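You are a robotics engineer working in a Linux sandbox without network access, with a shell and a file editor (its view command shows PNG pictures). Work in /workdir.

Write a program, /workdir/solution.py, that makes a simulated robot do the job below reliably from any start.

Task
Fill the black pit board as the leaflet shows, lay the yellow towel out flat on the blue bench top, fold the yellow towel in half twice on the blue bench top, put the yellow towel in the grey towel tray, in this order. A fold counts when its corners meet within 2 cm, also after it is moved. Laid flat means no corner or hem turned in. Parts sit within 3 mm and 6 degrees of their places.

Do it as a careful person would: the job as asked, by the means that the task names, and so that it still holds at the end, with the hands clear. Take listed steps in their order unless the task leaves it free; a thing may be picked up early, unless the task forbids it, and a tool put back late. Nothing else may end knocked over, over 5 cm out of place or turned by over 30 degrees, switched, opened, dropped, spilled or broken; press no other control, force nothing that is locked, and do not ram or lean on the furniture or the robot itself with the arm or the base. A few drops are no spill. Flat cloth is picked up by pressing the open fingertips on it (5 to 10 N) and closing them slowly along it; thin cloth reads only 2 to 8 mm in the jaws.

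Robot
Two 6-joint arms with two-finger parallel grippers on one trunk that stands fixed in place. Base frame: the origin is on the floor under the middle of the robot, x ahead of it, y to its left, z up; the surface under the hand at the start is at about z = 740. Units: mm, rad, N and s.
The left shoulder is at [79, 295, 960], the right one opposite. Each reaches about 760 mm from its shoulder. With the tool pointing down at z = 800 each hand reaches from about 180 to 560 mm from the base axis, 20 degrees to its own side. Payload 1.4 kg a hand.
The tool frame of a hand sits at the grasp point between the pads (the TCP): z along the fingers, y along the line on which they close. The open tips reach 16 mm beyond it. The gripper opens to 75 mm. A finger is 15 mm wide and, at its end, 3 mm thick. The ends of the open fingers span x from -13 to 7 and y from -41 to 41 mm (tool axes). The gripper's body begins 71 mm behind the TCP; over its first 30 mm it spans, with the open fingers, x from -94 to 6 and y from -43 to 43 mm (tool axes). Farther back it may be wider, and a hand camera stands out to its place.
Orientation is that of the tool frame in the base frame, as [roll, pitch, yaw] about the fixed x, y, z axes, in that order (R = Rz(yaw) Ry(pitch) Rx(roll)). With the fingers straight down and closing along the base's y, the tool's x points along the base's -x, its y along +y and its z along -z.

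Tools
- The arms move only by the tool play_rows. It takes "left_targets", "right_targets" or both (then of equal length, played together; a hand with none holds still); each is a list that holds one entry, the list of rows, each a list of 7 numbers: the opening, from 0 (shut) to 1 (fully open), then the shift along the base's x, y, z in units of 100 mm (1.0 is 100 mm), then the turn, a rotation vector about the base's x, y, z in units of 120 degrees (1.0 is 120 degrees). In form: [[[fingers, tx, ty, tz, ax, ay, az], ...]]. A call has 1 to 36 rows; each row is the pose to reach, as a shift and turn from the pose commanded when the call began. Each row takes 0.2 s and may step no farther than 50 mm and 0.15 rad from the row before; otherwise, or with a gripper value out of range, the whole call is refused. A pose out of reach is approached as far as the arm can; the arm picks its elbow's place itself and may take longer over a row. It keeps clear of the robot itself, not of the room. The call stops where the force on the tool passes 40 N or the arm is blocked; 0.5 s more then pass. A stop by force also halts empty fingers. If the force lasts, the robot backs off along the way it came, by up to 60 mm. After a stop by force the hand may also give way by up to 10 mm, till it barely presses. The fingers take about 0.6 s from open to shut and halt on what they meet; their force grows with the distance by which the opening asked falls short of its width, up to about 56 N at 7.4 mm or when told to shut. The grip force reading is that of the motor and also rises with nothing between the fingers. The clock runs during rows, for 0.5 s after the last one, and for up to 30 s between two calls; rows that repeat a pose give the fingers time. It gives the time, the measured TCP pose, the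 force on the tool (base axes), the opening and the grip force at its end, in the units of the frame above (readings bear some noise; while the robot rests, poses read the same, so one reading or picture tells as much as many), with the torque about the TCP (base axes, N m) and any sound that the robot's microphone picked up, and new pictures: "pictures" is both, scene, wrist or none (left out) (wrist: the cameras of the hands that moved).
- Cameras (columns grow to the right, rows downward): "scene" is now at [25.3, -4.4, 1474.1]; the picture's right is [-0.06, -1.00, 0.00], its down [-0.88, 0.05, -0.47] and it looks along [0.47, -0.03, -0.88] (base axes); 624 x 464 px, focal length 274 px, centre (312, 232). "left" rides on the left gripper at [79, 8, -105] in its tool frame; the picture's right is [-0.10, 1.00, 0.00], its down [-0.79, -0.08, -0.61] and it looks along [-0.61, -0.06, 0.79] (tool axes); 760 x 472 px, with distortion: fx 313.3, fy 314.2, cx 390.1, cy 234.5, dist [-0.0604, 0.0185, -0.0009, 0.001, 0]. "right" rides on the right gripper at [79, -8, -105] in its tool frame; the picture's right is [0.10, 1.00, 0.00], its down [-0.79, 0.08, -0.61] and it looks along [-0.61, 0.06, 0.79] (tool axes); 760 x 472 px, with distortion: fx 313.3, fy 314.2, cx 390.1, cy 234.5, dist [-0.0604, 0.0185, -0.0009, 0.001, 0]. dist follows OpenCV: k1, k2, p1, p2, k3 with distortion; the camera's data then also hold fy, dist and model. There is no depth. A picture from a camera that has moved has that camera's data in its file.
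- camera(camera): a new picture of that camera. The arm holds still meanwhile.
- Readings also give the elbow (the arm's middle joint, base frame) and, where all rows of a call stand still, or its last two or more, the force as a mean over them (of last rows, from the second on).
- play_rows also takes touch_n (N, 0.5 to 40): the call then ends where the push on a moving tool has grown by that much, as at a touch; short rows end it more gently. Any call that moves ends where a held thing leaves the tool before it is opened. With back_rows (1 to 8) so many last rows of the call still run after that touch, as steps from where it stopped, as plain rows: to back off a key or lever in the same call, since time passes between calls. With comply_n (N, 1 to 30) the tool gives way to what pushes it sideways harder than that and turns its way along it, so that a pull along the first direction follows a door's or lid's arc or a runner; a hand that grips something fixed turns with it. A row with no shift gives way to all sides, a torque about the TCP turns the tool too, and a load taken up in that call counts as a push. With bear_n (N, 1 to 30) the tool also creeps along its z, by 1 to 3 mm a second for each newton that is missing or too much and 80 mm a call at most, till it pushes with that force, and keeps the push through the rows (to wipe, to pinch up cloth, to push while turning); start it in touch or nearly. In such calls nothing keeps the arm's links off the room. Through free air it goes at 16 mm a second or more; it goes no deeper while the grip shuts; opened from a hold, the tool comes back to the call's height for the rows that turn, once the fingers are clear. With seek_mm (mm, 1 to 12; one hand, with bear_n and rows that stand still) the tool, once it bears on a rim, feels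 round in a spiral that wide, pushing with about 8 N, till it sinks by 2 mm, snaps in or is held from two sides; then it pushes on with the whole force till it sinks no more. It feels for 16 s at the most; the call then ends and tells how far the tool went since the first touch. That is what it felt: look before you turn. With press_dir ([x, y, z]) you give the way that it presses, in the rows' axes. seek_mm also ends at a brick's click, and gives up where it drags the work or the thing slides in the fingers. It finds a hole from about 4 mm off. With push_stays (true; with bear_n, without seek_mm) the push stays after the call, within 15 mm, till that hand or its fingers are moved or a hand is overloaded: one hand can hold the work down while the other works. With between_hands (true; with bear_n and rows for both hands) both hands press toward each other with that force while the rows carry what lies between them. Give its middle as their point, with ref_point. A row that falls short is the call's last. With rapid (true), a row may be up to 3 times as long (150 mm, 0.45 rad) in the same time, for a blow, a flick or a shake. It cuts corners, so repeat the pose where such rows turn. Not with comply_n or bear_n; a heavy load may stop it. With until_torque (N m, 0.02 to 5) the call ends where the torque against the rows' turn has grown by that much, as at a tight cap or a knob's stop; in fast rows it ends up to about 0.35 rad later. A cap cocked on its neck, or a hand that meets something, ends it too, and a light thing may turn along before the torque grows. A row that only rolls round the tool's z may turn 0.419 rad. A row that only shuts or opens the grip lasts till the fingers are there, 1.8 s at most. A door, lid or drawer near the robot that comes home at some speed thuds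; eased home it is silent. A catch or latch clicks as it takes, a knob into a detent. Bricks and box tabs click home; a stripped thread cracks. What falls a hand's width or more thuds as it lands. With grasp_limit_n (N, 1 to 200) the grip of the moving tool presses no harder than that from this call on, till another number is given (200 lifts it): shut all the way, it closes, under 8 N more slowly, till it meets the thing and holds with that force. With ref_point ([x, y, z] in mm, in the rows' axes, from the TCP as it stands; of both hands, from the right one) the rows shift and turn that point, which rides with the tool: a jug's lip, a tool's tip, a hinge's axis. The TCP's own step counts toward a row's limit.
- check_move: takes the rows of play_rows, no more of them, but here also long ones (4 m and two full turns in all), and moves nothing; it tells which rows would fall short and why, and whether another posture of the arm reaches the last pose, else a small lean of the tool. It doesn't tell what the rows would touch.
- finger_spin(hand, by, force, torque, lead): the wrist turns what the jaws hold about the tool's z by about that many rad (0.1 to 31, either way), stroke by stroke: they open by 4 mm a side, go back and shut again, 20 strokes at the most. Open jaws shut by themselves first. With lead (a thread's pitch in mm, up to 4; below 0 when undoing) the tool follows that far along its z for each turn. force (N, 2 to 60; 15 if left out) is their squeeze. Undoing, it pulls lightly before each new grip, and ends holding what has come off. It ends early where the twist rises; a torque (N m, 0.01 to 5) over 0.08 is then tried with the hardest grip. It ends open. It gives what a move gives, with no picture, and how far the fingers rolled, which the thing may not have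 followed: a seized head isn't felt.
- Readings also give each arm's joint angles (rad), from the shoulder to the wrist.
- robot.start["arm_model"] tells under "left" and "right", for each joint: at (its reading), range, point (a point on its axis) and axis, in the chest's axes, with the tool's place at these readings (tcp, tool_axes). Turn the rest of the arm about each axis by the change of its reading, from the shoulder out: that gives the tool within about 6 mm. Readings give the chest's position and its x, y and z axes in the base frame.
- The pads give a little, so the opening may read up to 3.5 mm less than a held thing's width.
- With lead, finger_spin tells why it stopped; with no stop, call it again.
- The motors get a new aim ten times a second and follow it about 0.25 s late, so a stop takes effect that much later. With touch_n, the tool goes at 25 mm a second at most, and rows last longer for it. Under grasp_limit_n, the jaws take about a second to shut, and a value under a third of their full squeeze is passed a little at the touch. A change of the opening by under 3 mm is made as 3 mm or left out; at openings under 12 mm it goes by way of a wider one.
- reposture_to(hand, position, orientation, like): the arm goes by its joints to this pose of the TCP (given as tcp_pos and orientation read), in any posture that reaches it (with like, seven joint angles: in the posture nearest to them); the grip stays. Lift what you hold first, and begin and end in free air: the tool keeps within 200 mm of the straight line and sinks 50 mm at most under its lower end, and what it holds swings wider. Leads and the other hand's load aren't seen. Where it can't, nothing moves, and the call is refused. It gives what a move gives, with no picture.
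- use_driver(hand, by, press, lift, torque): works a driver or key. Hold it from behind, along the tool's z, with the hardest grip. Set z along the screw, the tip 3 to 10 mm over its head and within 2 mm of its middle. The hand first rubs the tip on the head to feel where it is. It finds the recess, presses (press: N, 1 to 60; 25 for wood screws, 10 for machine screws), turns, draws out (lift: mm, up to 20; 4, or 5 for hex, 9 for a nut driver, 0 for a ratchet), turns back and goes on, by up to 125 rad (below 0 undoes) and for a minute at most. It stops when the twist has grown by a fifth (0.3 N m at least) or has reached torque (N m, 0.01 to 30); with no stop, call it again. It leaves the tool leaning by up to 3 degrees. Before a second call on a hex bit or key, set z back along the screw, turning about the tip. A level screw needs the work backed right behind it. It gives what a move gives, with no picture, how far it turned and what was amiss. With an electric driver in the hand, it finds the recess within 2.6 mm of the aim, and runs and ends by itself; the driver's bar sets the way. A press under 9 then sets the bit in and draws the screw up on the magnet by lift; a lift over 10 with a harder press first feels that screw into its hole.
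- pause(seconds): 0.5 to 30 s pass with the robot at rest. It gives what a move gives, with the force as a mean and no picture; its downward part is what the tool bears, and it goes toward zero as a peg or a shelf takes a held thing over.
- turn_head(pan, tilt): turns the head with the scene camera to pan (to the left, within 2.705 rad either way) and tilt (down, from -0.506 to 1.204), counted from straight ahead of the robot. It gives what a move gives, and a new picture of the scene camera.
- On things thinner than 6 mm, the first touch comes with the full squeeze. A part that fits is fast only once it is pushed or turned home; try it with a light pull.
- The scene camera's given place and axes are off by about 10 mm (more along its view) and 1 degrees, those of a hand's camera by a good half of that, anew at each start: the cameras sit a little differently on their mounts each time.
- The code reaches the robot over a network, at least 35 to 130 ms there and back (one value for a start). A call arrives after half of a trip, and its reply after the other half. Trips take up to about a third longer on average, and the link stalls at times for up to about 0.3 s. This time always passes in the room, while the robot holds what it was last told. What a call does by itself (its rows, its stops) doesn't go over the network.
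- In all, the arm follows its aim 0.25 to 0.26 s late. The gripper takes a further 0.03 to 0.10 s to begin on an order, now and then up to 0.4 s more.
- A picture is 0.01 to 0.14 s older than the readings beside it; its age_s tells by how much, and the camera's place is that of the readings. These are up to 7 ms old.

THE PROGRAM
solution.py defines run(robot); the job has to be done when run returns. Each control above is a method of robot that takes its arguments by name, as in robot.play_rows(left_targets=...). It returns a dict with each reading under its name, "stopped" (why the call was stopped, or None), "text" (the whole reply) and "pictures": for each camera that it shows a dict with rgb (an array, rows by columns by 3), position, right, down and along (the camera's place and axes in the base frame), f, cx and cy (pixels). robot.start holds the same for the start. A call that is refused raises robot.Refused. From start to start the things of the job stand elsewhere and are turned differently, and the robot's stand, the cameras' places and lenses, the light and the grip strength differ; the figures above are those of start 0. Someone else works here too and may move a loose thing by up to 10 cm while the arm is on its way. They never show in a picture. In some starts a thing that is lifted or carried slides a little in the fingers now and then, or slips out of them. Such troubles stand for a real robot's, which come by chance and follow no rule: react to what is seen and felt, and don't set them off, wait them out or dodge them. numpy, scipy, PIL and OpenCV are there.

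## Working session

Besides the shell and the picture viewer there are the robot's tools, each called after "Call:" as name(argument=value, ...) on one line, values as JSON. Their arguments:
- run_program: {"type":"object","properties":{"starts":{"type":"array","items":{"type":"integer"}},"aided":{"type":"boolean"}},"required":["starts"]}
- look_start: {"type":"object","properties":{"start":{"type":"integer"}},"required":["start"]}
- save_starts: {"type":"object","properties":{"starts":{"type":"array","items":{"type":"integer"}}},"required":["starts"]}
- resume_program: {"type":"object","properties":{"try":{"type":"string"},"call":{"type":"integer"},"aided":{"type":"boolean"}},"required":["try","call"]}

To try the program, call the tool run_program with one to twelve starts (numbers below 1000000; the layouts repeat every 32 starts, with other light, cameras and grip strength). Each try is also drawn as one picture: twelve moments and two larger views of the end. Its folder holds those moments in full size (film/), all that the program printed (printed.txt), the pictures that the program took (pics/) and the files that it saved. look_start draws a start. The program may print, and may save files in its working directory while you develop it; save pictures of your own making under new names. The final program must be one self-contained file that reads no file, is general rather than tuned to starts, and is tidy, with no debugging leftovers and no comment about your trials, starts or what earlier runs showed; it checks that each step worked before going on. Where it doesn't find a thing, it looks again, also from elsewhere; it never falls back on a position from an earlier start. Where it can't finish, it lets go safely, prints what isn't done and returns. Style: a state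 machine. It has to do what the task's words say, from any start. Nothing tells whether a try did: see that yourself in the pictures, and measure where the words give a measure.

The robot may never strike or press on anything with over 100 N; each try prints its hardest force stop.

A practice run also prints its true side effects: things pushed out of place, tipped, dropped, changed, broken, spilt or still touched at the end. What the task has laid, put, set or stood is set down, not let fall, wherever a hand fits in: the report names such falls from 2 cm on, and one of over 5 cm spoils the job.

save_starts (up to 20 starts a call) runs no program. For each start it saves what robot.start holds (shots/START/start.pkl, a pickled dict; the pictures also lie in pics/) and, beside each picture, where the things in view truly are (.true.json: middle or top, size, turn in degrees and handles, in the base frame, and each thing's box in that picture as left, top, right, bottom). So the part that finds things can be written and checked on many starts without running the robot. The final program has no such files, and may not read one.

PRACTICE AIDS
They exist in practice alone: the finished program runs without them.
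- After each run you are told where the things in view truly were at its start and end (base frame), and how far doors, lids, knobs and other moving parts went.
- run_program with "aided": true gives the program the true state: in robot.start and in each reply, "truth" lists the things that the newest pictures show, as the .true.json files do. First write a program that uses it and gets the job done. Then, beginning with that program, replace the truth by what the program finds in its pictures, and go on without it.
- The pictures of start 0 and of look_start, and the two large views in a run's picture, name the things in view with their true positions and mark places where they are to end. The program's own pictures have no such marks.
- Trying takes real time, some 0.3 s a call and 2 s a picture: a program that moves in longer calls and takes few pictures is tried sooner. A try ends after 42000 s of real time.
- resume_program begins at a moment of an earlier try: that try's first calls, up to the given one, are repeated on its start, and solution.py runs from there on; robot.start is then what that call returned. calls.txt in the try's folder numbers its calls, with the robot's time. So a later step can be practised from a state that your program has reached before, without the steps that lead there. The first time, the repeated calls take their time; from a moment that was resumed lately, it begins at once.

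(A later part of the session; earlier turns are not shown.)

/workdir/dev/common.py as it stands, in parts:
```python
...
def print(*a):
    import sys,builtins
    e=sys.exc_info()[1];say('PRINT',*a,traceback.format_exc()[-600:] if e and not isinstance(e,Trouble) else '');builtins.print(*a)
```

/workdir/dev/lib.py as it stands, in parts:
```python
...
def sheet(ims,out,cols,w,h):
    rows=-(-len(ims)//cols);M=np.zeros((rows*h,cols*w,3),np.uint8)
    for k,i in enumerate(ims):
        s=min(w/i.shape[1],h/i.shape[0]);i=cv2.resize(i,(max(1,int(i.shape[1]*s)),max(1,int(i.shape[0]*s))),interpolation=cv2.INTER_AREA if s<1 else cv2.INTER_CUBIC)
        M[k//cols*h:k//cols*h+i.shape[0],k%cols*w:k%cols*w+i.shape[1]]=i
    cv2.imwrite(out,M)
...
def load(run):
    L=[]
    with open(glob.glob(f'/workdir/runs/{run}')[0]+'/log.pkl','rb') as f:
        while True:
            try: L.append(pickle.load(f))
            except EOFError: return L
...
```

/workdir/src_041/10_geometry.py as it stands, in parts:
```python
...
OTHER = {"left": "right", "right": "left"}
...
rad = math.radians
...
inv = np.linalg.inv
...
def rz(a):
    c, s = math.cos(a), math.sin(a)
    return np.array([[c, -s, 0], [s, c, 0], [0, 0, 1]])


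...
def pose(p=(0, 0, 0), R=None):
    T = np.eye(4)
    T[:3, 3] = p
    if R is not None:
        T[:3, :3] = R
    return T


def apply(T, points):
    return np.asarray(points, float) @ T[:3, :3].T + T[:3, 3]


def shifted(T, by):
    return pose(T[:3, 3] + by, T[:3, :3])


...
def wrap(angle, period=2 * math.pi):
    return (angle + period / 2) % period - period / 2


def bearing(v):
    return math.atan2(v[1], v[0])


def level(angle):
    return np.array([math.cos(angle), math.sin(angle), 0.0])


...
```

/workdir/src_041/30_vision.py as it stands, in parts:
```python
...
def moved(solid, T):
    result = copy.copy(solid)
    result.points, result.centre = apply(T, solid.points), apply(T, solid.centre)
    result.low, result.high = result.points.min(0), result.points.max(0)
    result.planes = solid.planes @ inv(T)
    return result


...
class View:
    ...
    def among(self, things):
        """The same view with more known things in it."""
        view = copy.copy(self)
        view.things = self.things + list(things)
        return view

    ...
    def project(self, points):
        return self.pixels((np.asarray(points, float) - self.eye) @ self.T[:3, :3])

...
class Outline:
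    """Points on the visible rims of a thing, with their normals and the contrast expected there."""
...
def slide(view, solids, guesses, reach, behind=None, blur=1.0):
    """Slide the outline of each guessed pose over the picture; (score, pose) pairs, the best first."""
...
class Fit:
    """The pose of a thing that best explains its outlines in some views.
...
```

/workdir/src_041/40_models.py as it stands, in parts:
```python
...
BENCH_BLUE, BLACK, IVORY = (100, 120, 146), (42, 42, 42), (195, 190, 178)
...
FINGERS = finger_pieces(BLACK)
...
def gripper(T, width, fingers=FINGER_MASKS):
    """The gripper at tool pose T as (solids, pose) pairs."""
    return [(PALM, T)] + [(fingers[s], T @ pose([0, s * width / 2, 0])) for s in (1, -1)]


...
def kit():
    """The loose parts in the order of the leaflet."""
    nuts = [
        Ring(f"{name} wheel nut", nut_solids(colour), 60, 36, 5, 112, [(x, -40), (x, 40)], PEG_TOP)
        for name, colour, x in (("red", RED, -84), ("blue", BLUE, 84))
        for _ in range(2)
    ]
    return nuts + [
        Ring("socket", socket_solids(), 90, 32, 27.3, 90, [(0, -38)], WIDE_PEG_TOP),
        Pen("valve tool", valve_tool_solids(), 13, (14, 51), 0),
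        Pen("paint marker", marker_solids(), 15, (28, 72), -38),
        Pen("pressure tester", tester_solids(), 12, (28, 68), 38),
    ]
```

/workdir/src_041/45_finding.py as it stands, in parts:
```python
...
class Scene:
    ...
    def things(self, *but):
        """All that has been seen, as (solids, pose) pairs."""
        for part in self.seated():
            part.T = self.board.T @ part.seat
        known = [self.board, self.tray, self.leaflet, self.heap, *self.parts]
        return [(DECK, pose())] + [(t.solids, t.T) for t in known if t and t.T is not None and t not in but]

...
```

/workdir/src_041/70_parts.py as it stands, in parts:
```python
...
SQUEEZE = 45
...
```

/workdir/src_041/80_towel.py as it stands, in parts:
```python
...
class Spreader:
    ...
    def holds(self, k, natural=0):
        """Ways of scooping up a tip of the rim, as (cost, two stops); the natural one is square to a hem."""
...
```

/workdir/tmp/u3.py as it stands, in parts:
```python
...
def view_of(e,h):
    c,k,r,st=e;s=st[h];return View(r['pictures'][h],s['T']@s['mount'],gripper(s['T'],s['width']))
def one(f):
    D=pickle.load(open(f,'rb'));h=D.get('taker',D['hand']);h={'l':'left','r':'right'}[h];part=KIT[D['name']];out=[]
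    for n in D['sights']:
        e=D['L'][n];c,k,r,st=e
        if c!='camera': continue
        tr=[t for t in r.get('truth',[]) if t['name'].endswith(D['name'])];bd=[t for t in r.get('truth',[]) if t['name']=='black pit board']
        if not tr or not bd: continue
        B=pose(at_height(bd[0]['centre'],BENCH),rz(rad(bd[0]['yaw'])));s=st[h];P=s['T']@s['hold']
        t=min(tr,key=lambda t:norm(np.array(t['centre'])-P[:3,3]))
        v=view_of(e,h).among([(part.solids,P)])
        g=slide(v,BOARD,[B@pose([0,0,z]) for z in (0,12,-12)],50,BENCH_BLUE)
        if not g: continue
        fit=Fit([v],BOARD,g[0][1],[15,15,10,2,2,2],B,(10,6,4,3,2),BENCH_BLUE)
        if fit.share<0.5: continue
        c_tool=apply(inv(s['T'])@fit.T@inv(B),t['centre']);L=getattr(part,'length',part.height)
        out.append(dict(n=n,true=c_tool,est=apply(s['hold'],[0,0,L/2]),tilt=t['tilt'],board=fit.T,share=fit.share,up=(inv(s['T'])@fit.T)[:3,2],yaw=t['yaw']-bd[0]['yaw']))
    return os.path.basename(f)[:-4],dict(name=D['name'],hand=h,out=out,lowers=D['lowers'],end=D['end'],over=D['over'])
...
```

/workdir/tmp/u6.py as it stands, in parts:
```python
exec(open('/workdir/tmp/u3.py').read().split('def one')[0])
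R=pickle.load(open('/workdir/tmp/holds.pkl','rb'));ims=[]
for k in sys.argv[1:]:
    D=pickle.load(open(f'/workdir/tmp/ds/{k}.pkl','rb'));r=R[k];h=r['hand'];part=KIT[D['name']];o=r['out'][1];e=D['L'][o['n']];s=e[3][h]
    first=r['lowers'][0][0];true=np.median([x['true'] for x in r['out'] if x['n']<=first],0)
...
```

View /workdir/tmp/a.png

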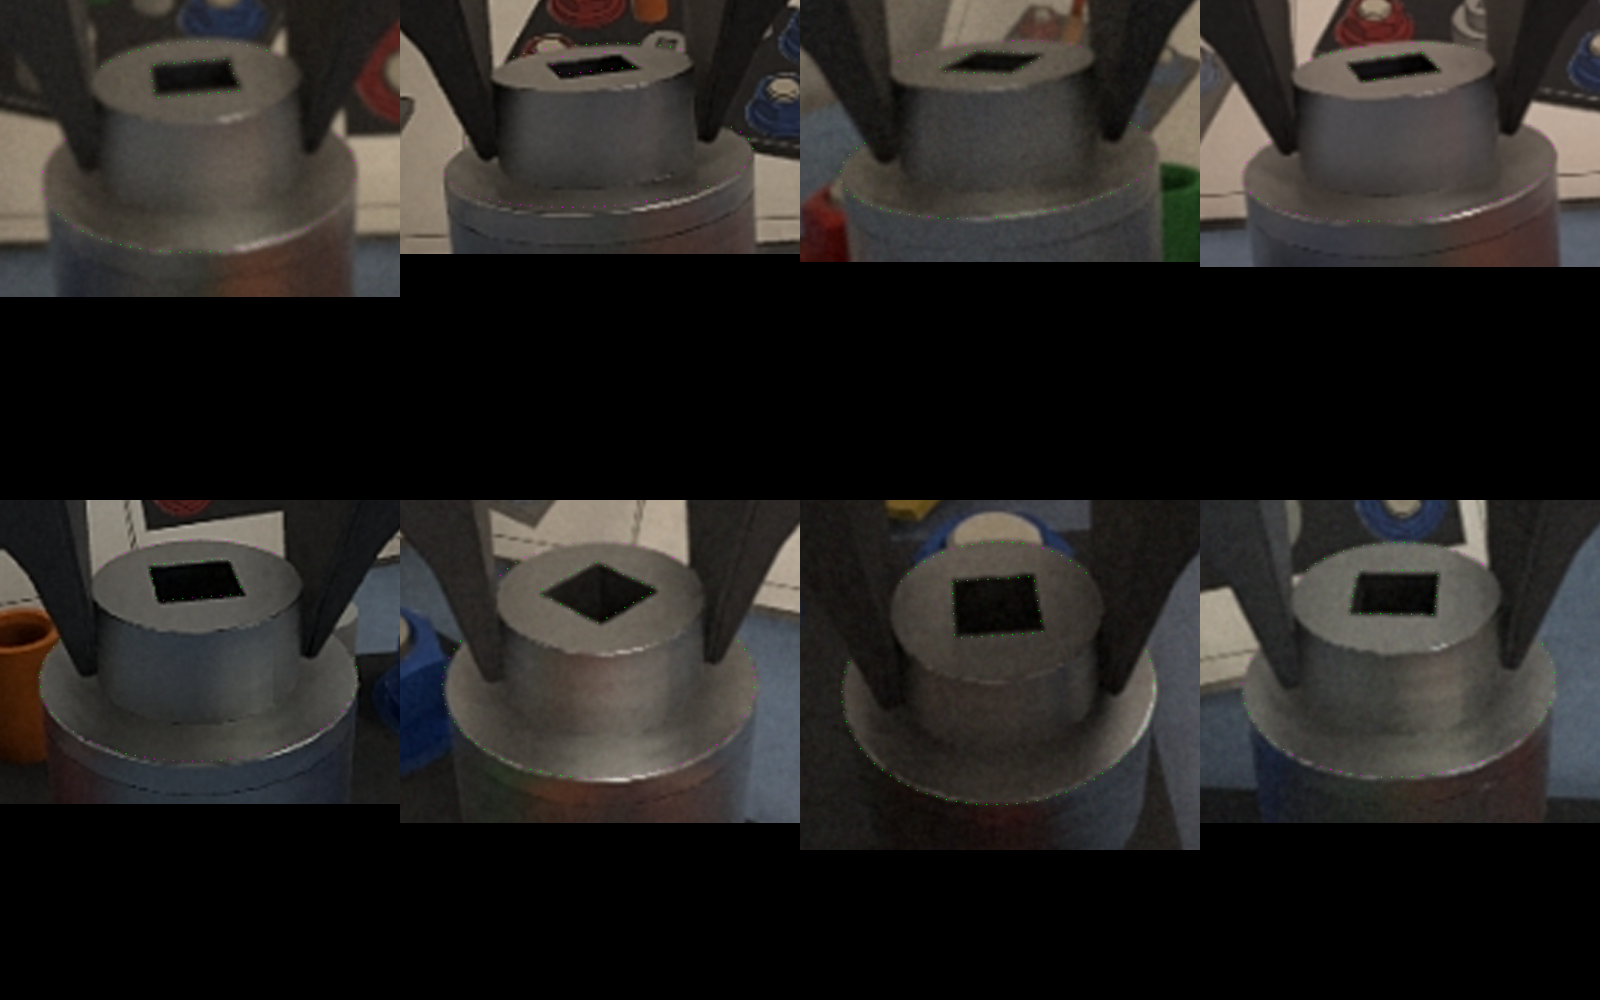

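```bash
cd /workdir; cat > tmp/u7.py <<'P'
import pickle,numpy as np,collections
np.set_printoptions(precision=1,suppress=True,linewidth=190)
R=pickle.load(open('/workdir/tmp/holds.pkl','rb'))
for k,r in R.items():
    if not r['out']: continue
    o=r['out'];t=np.array([x['true'] for x in o]);e=np.array([x['est'] for x in o])
    ring=r['name'].endswith(('socket','nut'))
    if np.ptp(t,axis=0).max()>3.2 or ring and abs(t[0]-e[0]).max()>3:
        print(k,r['name'],'lean %.0f'%np.degrees(np.arctan2(o[-1]['up'][0],-o[-1]['up'][2])),'pick est',e[0],[l for l in r['lowers']][:3]);print('    ',' '.join('#%d(%.0f,%.0f|%.0f,%.0f)t%d'%(x['n'],*x['true'][::2],*x['est'][::2],x['tilt']) for x in o[:9]))
P
python tmp/u7.py
```

```text
038_start353_123 blue wheel nut lean -20 pick est [ 1.5  0.  14.8] [(134, 24.0), (144, -1.6)]
     #125(-7,17|1,15)t1 #127(-7,16|-5,15)t2 #129(-7,17|-6,16)t2 #131(-7,17|-6,16)t0 #133(-7,17|-6,16)t1 #137(-6,17|-6,16)t1 #139(-7,17|-7,18)t0 #141(-6,16|-7,18)t0
038_start369_135 blue wheel nut lean -30 pick est [ 1.5  0.  15.2] [(150, 20.4), (161, 21.1), (169, -1.2)]
     #137(-9,19|2,15)t2 #139(-10,19|2,15)t1 #141(-9,20|2,15)t1 #143(-9,19|2,15)t1 #145(-10,19|2,15)t1 #147(-9,19|2,15)t1 #153(-10,19|2,15)t1 #155(-9,19|2,15)t1 #157(-9,19|2,15)t0
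038_start378_50 red wheel nut lean -20 pick est [ 0.3  0.  15. ] [(59, 0.0)]
     #52(-3,15|0,15)t1 #54(-4,15|-5,17)t1 #56(-4,15|-4,16)t0
038_start382_45 red wheel nut lean -33 pick est [ 2.6  0.  14.4] [(59, 20.3), (71, -0.2)]
     #47(-11,21|3,14)t2 #49(-11,20|-3,12)t7 #51(-11,21|-6,15)t7 #53(-12,21|-7,17)t5 #55(-11,21|-8,18)t3 #57(-11,21|-9,19)t2 #62(-11,21|-10,20)t0 #64(-11,20|-10,21)t2 #66(-11,20|-10,21)t2
039_start385_197 blue wheel nut lean -20 pick est [ 2.1  0.  14.5] [(206, -0.5)]
     #199(-1,15|2,14)t1 #201(-2,14|-2,16)t0 #203(-1,14|-2,16)t1
039_start391_152 socket lean -33 pick est [ 4.3  0.  25. ] [(167, 11.2), (177, 15.2), (184, 1.1)]
     #154(3,26|4,25)t2 #156(4,26|5,25)t1 #158(4,25|5,25)t1 #160(4,25|5,25)t1 #162(4,25|5,25)t1 #164(3,26|5,25)t1 #170(7,23|5,25)t14 #172(8,23|8,24)t2 #174(7,23|8,23)t0
039_start409_134 blue wheel nut lean -10 pick est [-1.6 -0.  13.6] [(147, 0.5)]
     #136(-2,15|-2,14)t1 #138(-1,18|-2,15)t2 #140(-1,18|-1,17)t2 #142(-1,18|-1,17)t1 #144(-1,18|-1,17)t1
039_start411_80 red wheel nut lean -20 pick est [ 0.3  0.  14.7] [(93, -0.9)]
     #82(0,14|0,15)t0 #84(3,19|-0,15)t2 #86(2,18|-0,19)t9 #88(2,18|1,20)t2 #90(3,18|1,19)t1
040_start420_129 blue wheel nut lean -30 pick est [ 1.7 -0.  14.8] [(143, 19.1), (159, -0.4)]
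     #131(2,18|2,15)t1 #133(2,18|2,19)t1 #135(2,18|2,19)t1 #137(2,18|2,20)t1 #139(2,18|2,19)t1 #141(3,17|2,20)t0 #146(2,18|2,19)t1 #148(2,18|2,19)t2 #150(2,18|2,20)t2
040_start421_162 blue wheel nut lean -22 pick est [-0.8 -0.  15.2] [(171, -1.4)]
     #164(-2,19|-1,15)t2 #166(-1,19|-1,19)t0 #168(-1,19|-1,19)t0
040_start425_78 red wheel nut lean -35 pick est [ 2.8  0.  15.4] [(93, -0.6)]
     #80(-3,20|3,15)t4 #82(-3,21|-3,20)t1 #84(-4,20|-4,22)t1 #86(-3,20|-4,22)t1 #88(-3,20|-4,22)t1 #90(-3,20|-4,22)t1
040_start442_162 socket lean -43 pick est [ 7.5 -0.  24.7] [(172, 14.8), (187, 15.0), (194, 14.3)]
     #164(8,23|7,25)t4 #166(7,23|9,22)t1 #168(7,24|8,22)t0 #170(8,23|8,22)t0 #175(8,22|8,22)t2 #177(8,23|9,22)t0 #179(8,22|9,22)t0 #181(8,23|9,22)t1 #183(8,23|9,22)t1
041_start460_182 socket lean -45 pick est [ 7.   0.  23.9] [(190, 12.7), (201, 17.1), (209, 17.1)]
     #184(7,24|7,24)t3 #186(6,25|8,24)t1 #188(8,25|8,23)t0 #193(7,24|8,24)t0 #195(6,24|9,22)t1 #197(9,24|10,21)t2 #199(8,24|11,20)t3 #212(8,23|12,19)t1 #214(8,24|13,18)t2
041_start460_298 socket lean -44 pick est [ 7.2 -0.  24.4] [(307, 15.4), (316, 17.6), (324, 16.7)]
     #300(6,24|7,24)t2 #302(6,24|8,23)t0 #304(6,25|8,22)t2 #310(6,24|9,21)t1 #312(8,24|11,20)t1 #314(7,24|11,20)t2 #327(8,24|11,20)t1 #329(7,24|11,20)t1 #331(8,24|11,20)t2
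041_start460_81 red wheel nut lean -20 pick est [-1.2 -0.  13.6] [(96, -0.5)]
     #83(-10,17|-1,14)t1 #85(-10,17|-10,17)t3 #87(-11,17|-11,19)t2 #89(-10,17|-11,19)t1 #91(-10,17|-11,19)t1 #93(-10,17|-11,18)t1
041_start463_54 red wheel nut lean 17 pick est [-4.2 -0.  13.7] [(66, 0.3)]
     #56(5,16|-4,14)t1 #58(4,16|4,16)t4 #60(4,16|4,16)t5
041_start471_231 socket lean -9 pick est [ 0.7  0.  24.9] [(239, 0.2)]
     #233(1,32|1,25)t1 #235(1,32|2,31)t1 #237(1,31|2,31)t0
041_start471_74 red wheel nut lean 18 pick est [-2.4  0.  13.8] [(89, 0.3)]
     #76(2,14|-2,14)t0 #78(2,15|2,15)t3 #80(2,15|3,15)t3 #82(2,15|3,14)t3 #84(2,14|3,14)t2 #86(2,15|3,14)t2
041_start479_120 blue wheel nut lean -46 pick est [ 1.4 -0.  13.6] [(130, 22.9), (146, -0.1)]
     #122(-9,22|1,14)t1 #124(-9,22|1,14)t1 #126(-9,23|1,14)t1 #128(-9,22|1,14)t1 #133(-9,23|1,14)t1 #135(-9,22|1,14)t1 #137(-8,23|-3,15)t0 #139(-8,23|-4,18)t3 #141(-7,23|-6,21)t2
```

```bash
cd /workdir; cat > tmp/hl.py <<'P'
exec(open('/workdir/tmp/u3.py').read().split('def one')[0])
import collections
R=pickle.load(open('/workdir/tmp/holds.pkl','rb'))
def centre(part): return np.array([0,-3.2*(part.name=='pressure tester'),getattr(part,'length',part.height)/2])
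def get(k): return pickle.load(open(f'/workdir/tmp/ds/{k}.pkl','rb'))
def true_at(r,j):
    t=np.array([x['true'] for x in r['out']]);near=[i for i in range(len(t)) if abs(i-j)<=3 and abs(t[i]-t[j]).max()<2.6];return t[near].mean(0)
def stats(a):
    a=np.array(a);return 'n%d med %s mad %s p90 %s max %s'%(len(a),np.median(a,0).round(1),(1.5*np.median(abs(a-np.median(a,0)),0)).round(1),np.percentile(abs(a),90,0).round(1),abs(a).max(0).round(1))
def short(n): return n.replace('red ','').replace('blue ','')
P
cat > tmp/u8.py <<'P'
exec(open('/workdir/tmp/hl.py').read())
def chain(part,views,P0,giver):
    T=P0
    for v in views:
        g=slide(v,part.solids,[T],30,BENCH_BLUE)[:1] or [(0,T)]
        f=Fit([v],part.solids,g[0][1],[4,4,4,1.5,1.5,1.5],T,behind=BENCH_BLUE);T=f.T if f.share>.5 and f.count>25 else T
    return T
def single(spread,joint,fingers=False):
    def est(part,views,P0,giver):
        T=P0;solids=part.solids
        if fingers:
            G,w=giver;solids=solids+[moved(s,inv(P0)@G@pose([0,side*w/2,0])) for side in(1,-1) for s in FINGERS[side]]
            views=[copy.copy(v) for v in views]
            for v in views: v.things=v.things[:-2]
        for k,v in enumerate(views):
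            g=slide(v,solids,[T],30 if k==0 else 14,BENCH_BLUE)[:1] or [(0,T)]
            f=Fit(views[:k+1] if joint else [v],solids,g[0][1],spread,P0,behind=BENCH_BLUE);T=f.T if f.share>.45 and f.count>25 else T
        return T
    return est
V={'prior':lambda p,v,P,g:P,'chain':chain,'anch':single([6,6,6,1,1,1],0),'joint':single([6,6,6,1,1,1],1),'joint.5':single([6,6,6,.5,.5,.5],1),'anchF':single([6,6,6,1,1,1],0,1),'jointF':single([6,6,6,1,1,1],1,1)}
def one(k):
    r=R[k];D=get(k);h=r['hand'];g=OTHER[h];part=KIT[D['name']];L=D['L']
    cams=[n for n in range(D['pick'],D['over']) if h in L[n][2].get('pictures',{})];s=L[cams[0]][3][g];P0=s['T']@s['hold']
    grip=[n for n in range(cams[-1],D['over']) if L[n][1].get('grasp_limit_n')==SQUEEZE][0];Tg=L[grip][3][h]['T']
    views=[view_of(L[n],h).among(gripper(s['T'],s['width'])) for n in cams];true=true_at(r,0);up=r['out'][0]['up'];side=np.cross([0,1,0],up);out={}
    for name,f in V.items():
        H=inv(Tg)@f(part,views,P0,(s['T'],s['width']));e=apply(H,centre(part))-true;H0=L[r['out'][0]['n']][3][h]['hold']
        out[name]=(e@side,e@up,np.degrees(H[:3,2]@np.cross([0,1,0],H0[:3,2])),e[1])
    return k,out
if __name__=='__main__':
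    ks=[k for k,r in R.items() if r['over'] and r['out'] and isinstance(KIT[r['name']],Pen)]
    with Pool(2) as p: O=dict(p.map(one,ks))
    pickle.dump(O,open('/workdir/tmp/u8.pkl','wb'))
    for name in('valve tool','paint marker','pressure tester'):
        for v in V: print(name[:5],v.ljust(8),stats([o[v] for k,o in O.items() if R[k]['name']==name]))
P
time OMP_NUM_THREADS=1 python tmp/u8.py
```

```text
valve prior    n43 med [ 1.1  2.4 -0.   3.1] mad [2.5 2.3 0.  1.7] p90 [5.2 5.3 0.9 5.1] max [8.5 6.9 1.8 7.8]
valve chain    n43 med [0.  1.9 0.  0.7] mad [1.9 1.9 0.4 2. ] p90 [3.  4.5 1.8 3.6] max [6.  6.9 2.5 5.2]
valve anch     n43 med [-1.4  2.8 -0.   0.6] mad [1.9 2.5 0.3 1.4] p90 [3.7 5.  0.7 3.6] max [6.  7.  1.8 5.2]
valve joint    n43 med [-1.1  2.2  0.   0.5] mad [2.2 2.2 0.5 1.5] p90 [3.4 5.2 0.9 4. ] max [6.  7.  1.8 5.2]
valve joint.5  n43 med [-1.1  2.9 -0.   0.6] mad [2.6 2.  0.1 2.1] p90 [4.  5.2 0.9 4.5] max [6.5 6.9 1.8 5.4]
valve anchF    n43 med [-1.9  2.3  0.   0.2] mad [1.7 1.7 0.4 1.2] p90 [3.4 4.8 0.9 2.7] max [ 7.4 10.5  1.6  5.2]
valve jointF   n43 med [-0.5  1.6  0.   0.1] mad [2.  2.3 0.5 1.1] p90 [3.1 4.7 1.3 2.9] max [6.  6.9 2.  5.2]
paint prior    n44 med [-1.2  3.5 -0.5  2.8] mad [2.8 3.1 0.7 2.4] p90 [4.7 7.4 1.2 6.2] max [ 8.  15.   1.6  8.3]
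paint chain    n44 med [ 0.5 -1.5  0.2 -0.8] mad [1.5 1.2 0.3 0.6] p90 [2.8 3.4 0.6 1.7] max [4.1 7.2 0.9 6.8]
paint anch     n44 med [ 0.2 -1.2  0.  -0.8] mad [1.2 1.1 0.3 0.6] p90 [2.  2.9 0.4 1.6] max [3.6 4.3 1.2 2.1]
paint joint    n44 med [ 0.2 -1.2  0.1 -0.8] mad [1.4 1.2 0.4 0.5] p90 [1.8 3.3 0.8 1.7] max [2.7 4.6 1.4 2.1]
paint joint.5  n44 med [-0.2 -0.9 -0.2 -0.7] mad [1.4 1.2 0.5 0.7] p90 [2.4 2.4 1.1 1.8] max [3.3 5.4 1.6 3.1]
paint anchF    n44 med [ 0.4 -1.4  0.1 -0.8] mad [1.5 1.2 0.4 0.6] p90 [2.6 3.  0.8 1.7] max [5.4 5.6 1.4 2.3]
paint jointF   n44 med [ 0.2 -1.2  0.1 -0.8] mad [1.4 1.1 0.6 0.6] p90 [2.5 3.1 1.3 1.7] max [5.1 4.4 2.4 1.9]
press prior    n45 med [1.1 3.1 0.  2.7] mad [2.9 4.1 0.3 2.6] p90 [6.2 8.5 0.9 5.2] max [11.8 14.3  1.6  6.5]
press chain    n45 med [0.7 2.  0.  1.3] mad [4.1 3.  0.3 3.8] p90 [ 6.4  7.   0.9 10.3] max [ 8.2 25.2  1.5 12.4]
press anch     n45 med [0.1 1.9 0.1 0.3] mad [3.  3.2 0.3 3. ] p90 [ 6.7  6.5  0.8 10.3] max [14.7 10.4  1.2 11.1]
press joint    n45 med [1.1 1.  0.2 0.6] mad [3.4 3.  0.5 3.2] p90 [6.4 6.5 1.  5.3] max [ 8.7 26.9  1.6 10.5]
press joint.5  n45 med [1.1 1.5 0.  0.8] mad [3.4 3.  0.5 3.2] p90 [6.5 9.4 0.9 5.3] max [ 8.4 26.9  1.6 12.5]
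press anchF    n45 med [1.  1.7 0.1 0.3] mad [3.6 3.  0.5 3.1] p90 [6.4 5.7 1.1 4.6] max [11.9 14.8  2.1 11. ]
press jointF   n45 med [1.  1.7 0.1 0.7] mad [3.2 2.  0.4 3.5] p90 [6.5 5.9 1.2 5. ] max [ 8.2 14.5  2.2 10.2]
real	0m39.515s
user	1m14.377s
sys	0m0.846s
```

```bash
cd /workdir; python - <<'P'
exec(open('/workdir/tmp/hl.py').read())
for name,x in(('pressure tester',38),('paint marker',-38),('valve tool',0)):
    E=[]
    for k,r in R.items():
        if r['name']==name and r['end'][1]=='ok':
            D=get(k);tr=D['L'][D['end'][0]][2].get('truth',[]);t=[t for t in tr if t['name'].endswith(name)];b=[t for t in tr if t['name']=='black pit board']
            if t and b:
                B=pose(b[0]['centre'],rz(rad(b[0]['yaw'])));E.append(rz(-rad(t[0]['yaw']))@(t[0]['centre']-apply(B,[x,42,0])));sz=t[0]['size']
    print(name,sz,np.mean(E,0),np.std(E,0))
P
```

```text
pressure tester [17.0, 23.0, 128.0] [-0.12 -2.98 55.  ] [1.26 2.05 0.  ]
paint marker [16.0, 18.0, 126.0] [ 0.3  -1.23 54.  ] [0.56 0.45 0.  ]
valve tool [13.0, 13.0, 92.0] [ 0.05 -0.09 37.  ] [0.58 0.63 0.  ]
```

```bash
cd /workdir; python - <<'P'
s=open('tmp/u3.py').read()
s=s.replace("c_tool=apply(inv(s['T'])@fit.T@inv(B),t['centre'])","off={'pressure tester':3.2,'paint marker':1.1}.get(D['name'],0)*level(rad(t['yaw']+90));c_tool=apply(inv(s['T'])@fit.T@inv(B),t['centre']+off)")
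s=s.replace("yaw=t['yaw']-bd[0]['yaw'])","roll=np.degrees(wrap(rad(t['yaw']-bd[0]['yaw'])-bearing((inv(fit.T)@P)[:3,0]))))")
open('tmp/u3.py','w').write(s)
s=open('tmp/hl.py').read().replace("-3.2*(part.name=='pressure tester')","0").replace("getattr(part,'length',part.height)/2]","(92 if part.name=='valve tool' else getattr(part,'length',part.height))/2]");open('tmp/hl.py','w').write(s)
P
OMP_NUM_THREADS=1 python tmp/u3.py; OMP_NUM_THREADS=1 python tmp/u8.py; python - <<'P'
exec(open('/workdir/tmp/hl.py').read())
for name in('pressure tester','paint marker'): print(name,sorted(round(r['out'][0]['roll']) for r in R.values() if r['name']==name and r['out']))
P
```

```text
valve prior    n43 med [ 1.1  3.4 -0.   3.1] mad [2.5 2.3 0.  1.7] p90 [5.2 6.3 0.9 5.1] max [8.5 7.9 1.8 7.9]
valve chain    n43 med [0.  2.9 0.  0.7] mad [1.8 1.9 0.4 2. ] p90 [3.  5.5 1.8 3.6] max [6.  7.9 2.5 5.1]
valve anch     n43 med [-1.4  3.8 -0.   0.6] mad [1.9 2.5 0.3 1.4] p90 [3.7 6.  0.7 3.6] max [6.  8.  1.8 5.1]
valve joint    n43 med [-1.1  3.2  0.   0.5] mad [2.2 2.2 0.5 1.5] p90 [3.4 6.2 0.9 4. ] max [6.  8.  1.8 5.1]
valve joint.5  n43 med [-1.1  3.9 -0.   0.6] mad [2.6 2.  0.1 2.1] p90 [4.  6.2 0.9 4.5] max [6.5 7.9 1.8 5.4]
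valve anchF    n43 med [-1.9  3.3  0.   0.3] mad [1.7 1.7 0.4 1.2] p90 [3.3 5.8 0.9 2.7] max [ 7.5 11.5  1.6  5.1]
valve jointF   n43 med [-0.5  2.6  0.   0.1] mad [2.  2.3 0.5 1.1] p90 [3.1 5.7 1.3 2.9] max [6.  7.9 2.  5.1]
paint prior    n44 med [-0.2  3.5 -0.5  3.4] mad [2.8 3.1 0.7 2.4] p90 [4.8 7.4 1.2 6.8] max [ 8.9 15.   1.6  9. ]
paint chain    n44 med [ 1.4 -1.5  0.2 -0.2] mad [1.5 1.2 0.3 0.6] p90 [3.2 3.4 0.6 1.2] max [4.  7.2 0.9 7.4]
paint anch     n44 med [ 1.1 -1.2  0.  -0.2] mad [1.2 1.1 0.3 0.6] p90 [2.3 2.9 0.4 1. ] max [3.3 4.3 1.2 1.5]
paint joint    n44 med [ 1.1 -1.2  0.1 -0.2] mad [1.4 1.2 0.4 0.6] p90 [2.6 3.3 0.8 1.2] max [3.6 4.6 1.4 1.5]
paint joint.5  n44 med [ 0.7 -0.9 -0.2 -0.1] mad [1.4 1.3 0.5 0.7] p90 [2.3 2.4 1.1 1.3] max [4.2 5.4 1.6 3.7]
paint anchF    n44 med [ 1.3 -1.4  0.1 -0.2] mad [1.5 1.2 0.4 0.5] p90 [2.9 3.  0.8 1.2] max [4.5 5.5 1.4 1.7]
paint jointF   n44 med [ 1.2 -1.2  0.1 -0.2] mad [1.4 1.1 0.6 0.6] p90 [3.3 3.1 1.3 1.1] max [4.2 4.4 2.4 1.3]
press prior    n45 med [1.  3.1 0.  3.3] mad [2.9 4.  0.3 2.6] p90 [5.4 8.6 0.9 5.8] max [11.8 14.3  1.6  7.1]
press chain    n45 med [0.6 2.  0.  1.6] mad [3.6 3.  0.3 3.8] p90 [ 6.1  7.1  0.9 10.4] max [ 7.9 25.3  1.5 11.8]
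press anch     n45 med [0.  1.9 0.1 0.9] mad [3.1 3.2 0.3 3.5] p90 [ 5.8  6.6  0.8 10. ] max [14.7 10.5  1.2 11.7]
press joint    n45 med [1.1 1.  0.2 1.2] mad [3.4 3.  0.5 3.2] p90 [6.  6.5 1.  5.6] max [ 8.7 26.9  1.6 10.8]
press joint.5  n45 med [1.1 1.5 0.  1.4] mad [3.4 2.9 0.5 3.5] p90 [5.9 9.4 0.9 5.9] max [ 8.5 26.9  1.6 11.9]
press anchF    n45 med [0.9 1.7 0.1 1. ] mad [3.5 3.  0.5 3.8] p90 [5.2 5.7 1.1 4.8] max [11.9 14.9  2.1 11.6]
press jointF   n45 med [0.9 1.7 0.1 1.3] mad [3.1 2.  0.4 3.7] p90 [5.6 6.  1.2 5.7] max [ 7.4 14.6  2.2 10.9]
pressure tester [-16, 10, 10, 10, 10, 10, 10, 10, 11, 11, 11, 11, 11, 11, 11, 11, 11, 11, 11, 11, 11, 11, 11, 11, 11, 11, 11, 12, 12, 12, 12, 12, 12, 12, 12, 12, 12, 12, 12, 12, 12, 13, 17, 92, 171]
paint marker [32, 32, 32, 33, 33, 33, 33, 33, 33, 33, 33, 33, 33, 33, 33, 33, 33, 33, 33, 33, 33, 33, 33, 34, 34, 34, 34, 34, 34, 34, 34, 34, 34, 34, 34, 34, 34, 34, 34, 35, 35, 35, 35, 36]
```

```bash
cd /workdir; cat > tmp/u9.py <<'P'
exec(open('/workdir/tmp/hl.py').read())
ims=[];name=sys.argv[1];ks=[k for k,r in R.items() if r['name']==name and r['out'] and r['over']][int(sys.argv[2])::int(sys.argv[3])][:8]
def dr(v,part,P):
    o=Outline(v,part.solids,P,behind=BENCH_BLUE);a=v.project(apply(P,np.vstack([s.points for s in part.solids])));c=(a.min(0)+a.max(0))/2;sc=3
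    im=cv2.resize(v.rgb[...,::-1].astype(np.uint8),None,fx=sc,fy=sc,interpolation=cv2.INTER_CUBIC)
    for p in o.uv: cv2.circle(im,tuple(np.round(((p+.5)*sc-.5)*4).astype(int).tolist()),4,(0,255,0),-1,cv2.LINE_AA,2)
    return cv2.getRectSubPix(im,(300,810),tuple(c*sc))[::-1,::-1]
for row in(0,1):
  for k in ks:
    r=R[k];D=get(k);h=r['hand'];part=KIT[name];L=D['L'];o=r['out'][0];H=L[o['n']][3][h]['hold'];H=shifted(H,true_at(r,0)-apply(H,centre(part)))@pose(R=rz(rad(o['roll'])))
    if row: e=L[o['n']];ims.append(dr(view_of(e,h),part,e[3][h]['T']@H))
    else:
        cams=[n for n in range(D['pick'],D['over']) if h in L[n][2].get('pictures',{})];s=L[cams[0]][3][OTHER[h]];grip=[n for n in range(cams[-1],D['over']) if L[n][1].get('grasp_limit_n')==SQUEEZE][0]
        ims.append(dr(view_of(L[cams[-1]],h).among(gripper(s['T'],s['width'])),part,L[grip][3][h]['T']@H))
sheet(ims,'/workdir/tmp/a.png',8,200,540)
P
python tmp/u9.py "pressure tester" 2 5; cp tmp/a.png tmp/b.png; python tmp/u9.py "valve tool" 1 5
```

```text
(no output)
```

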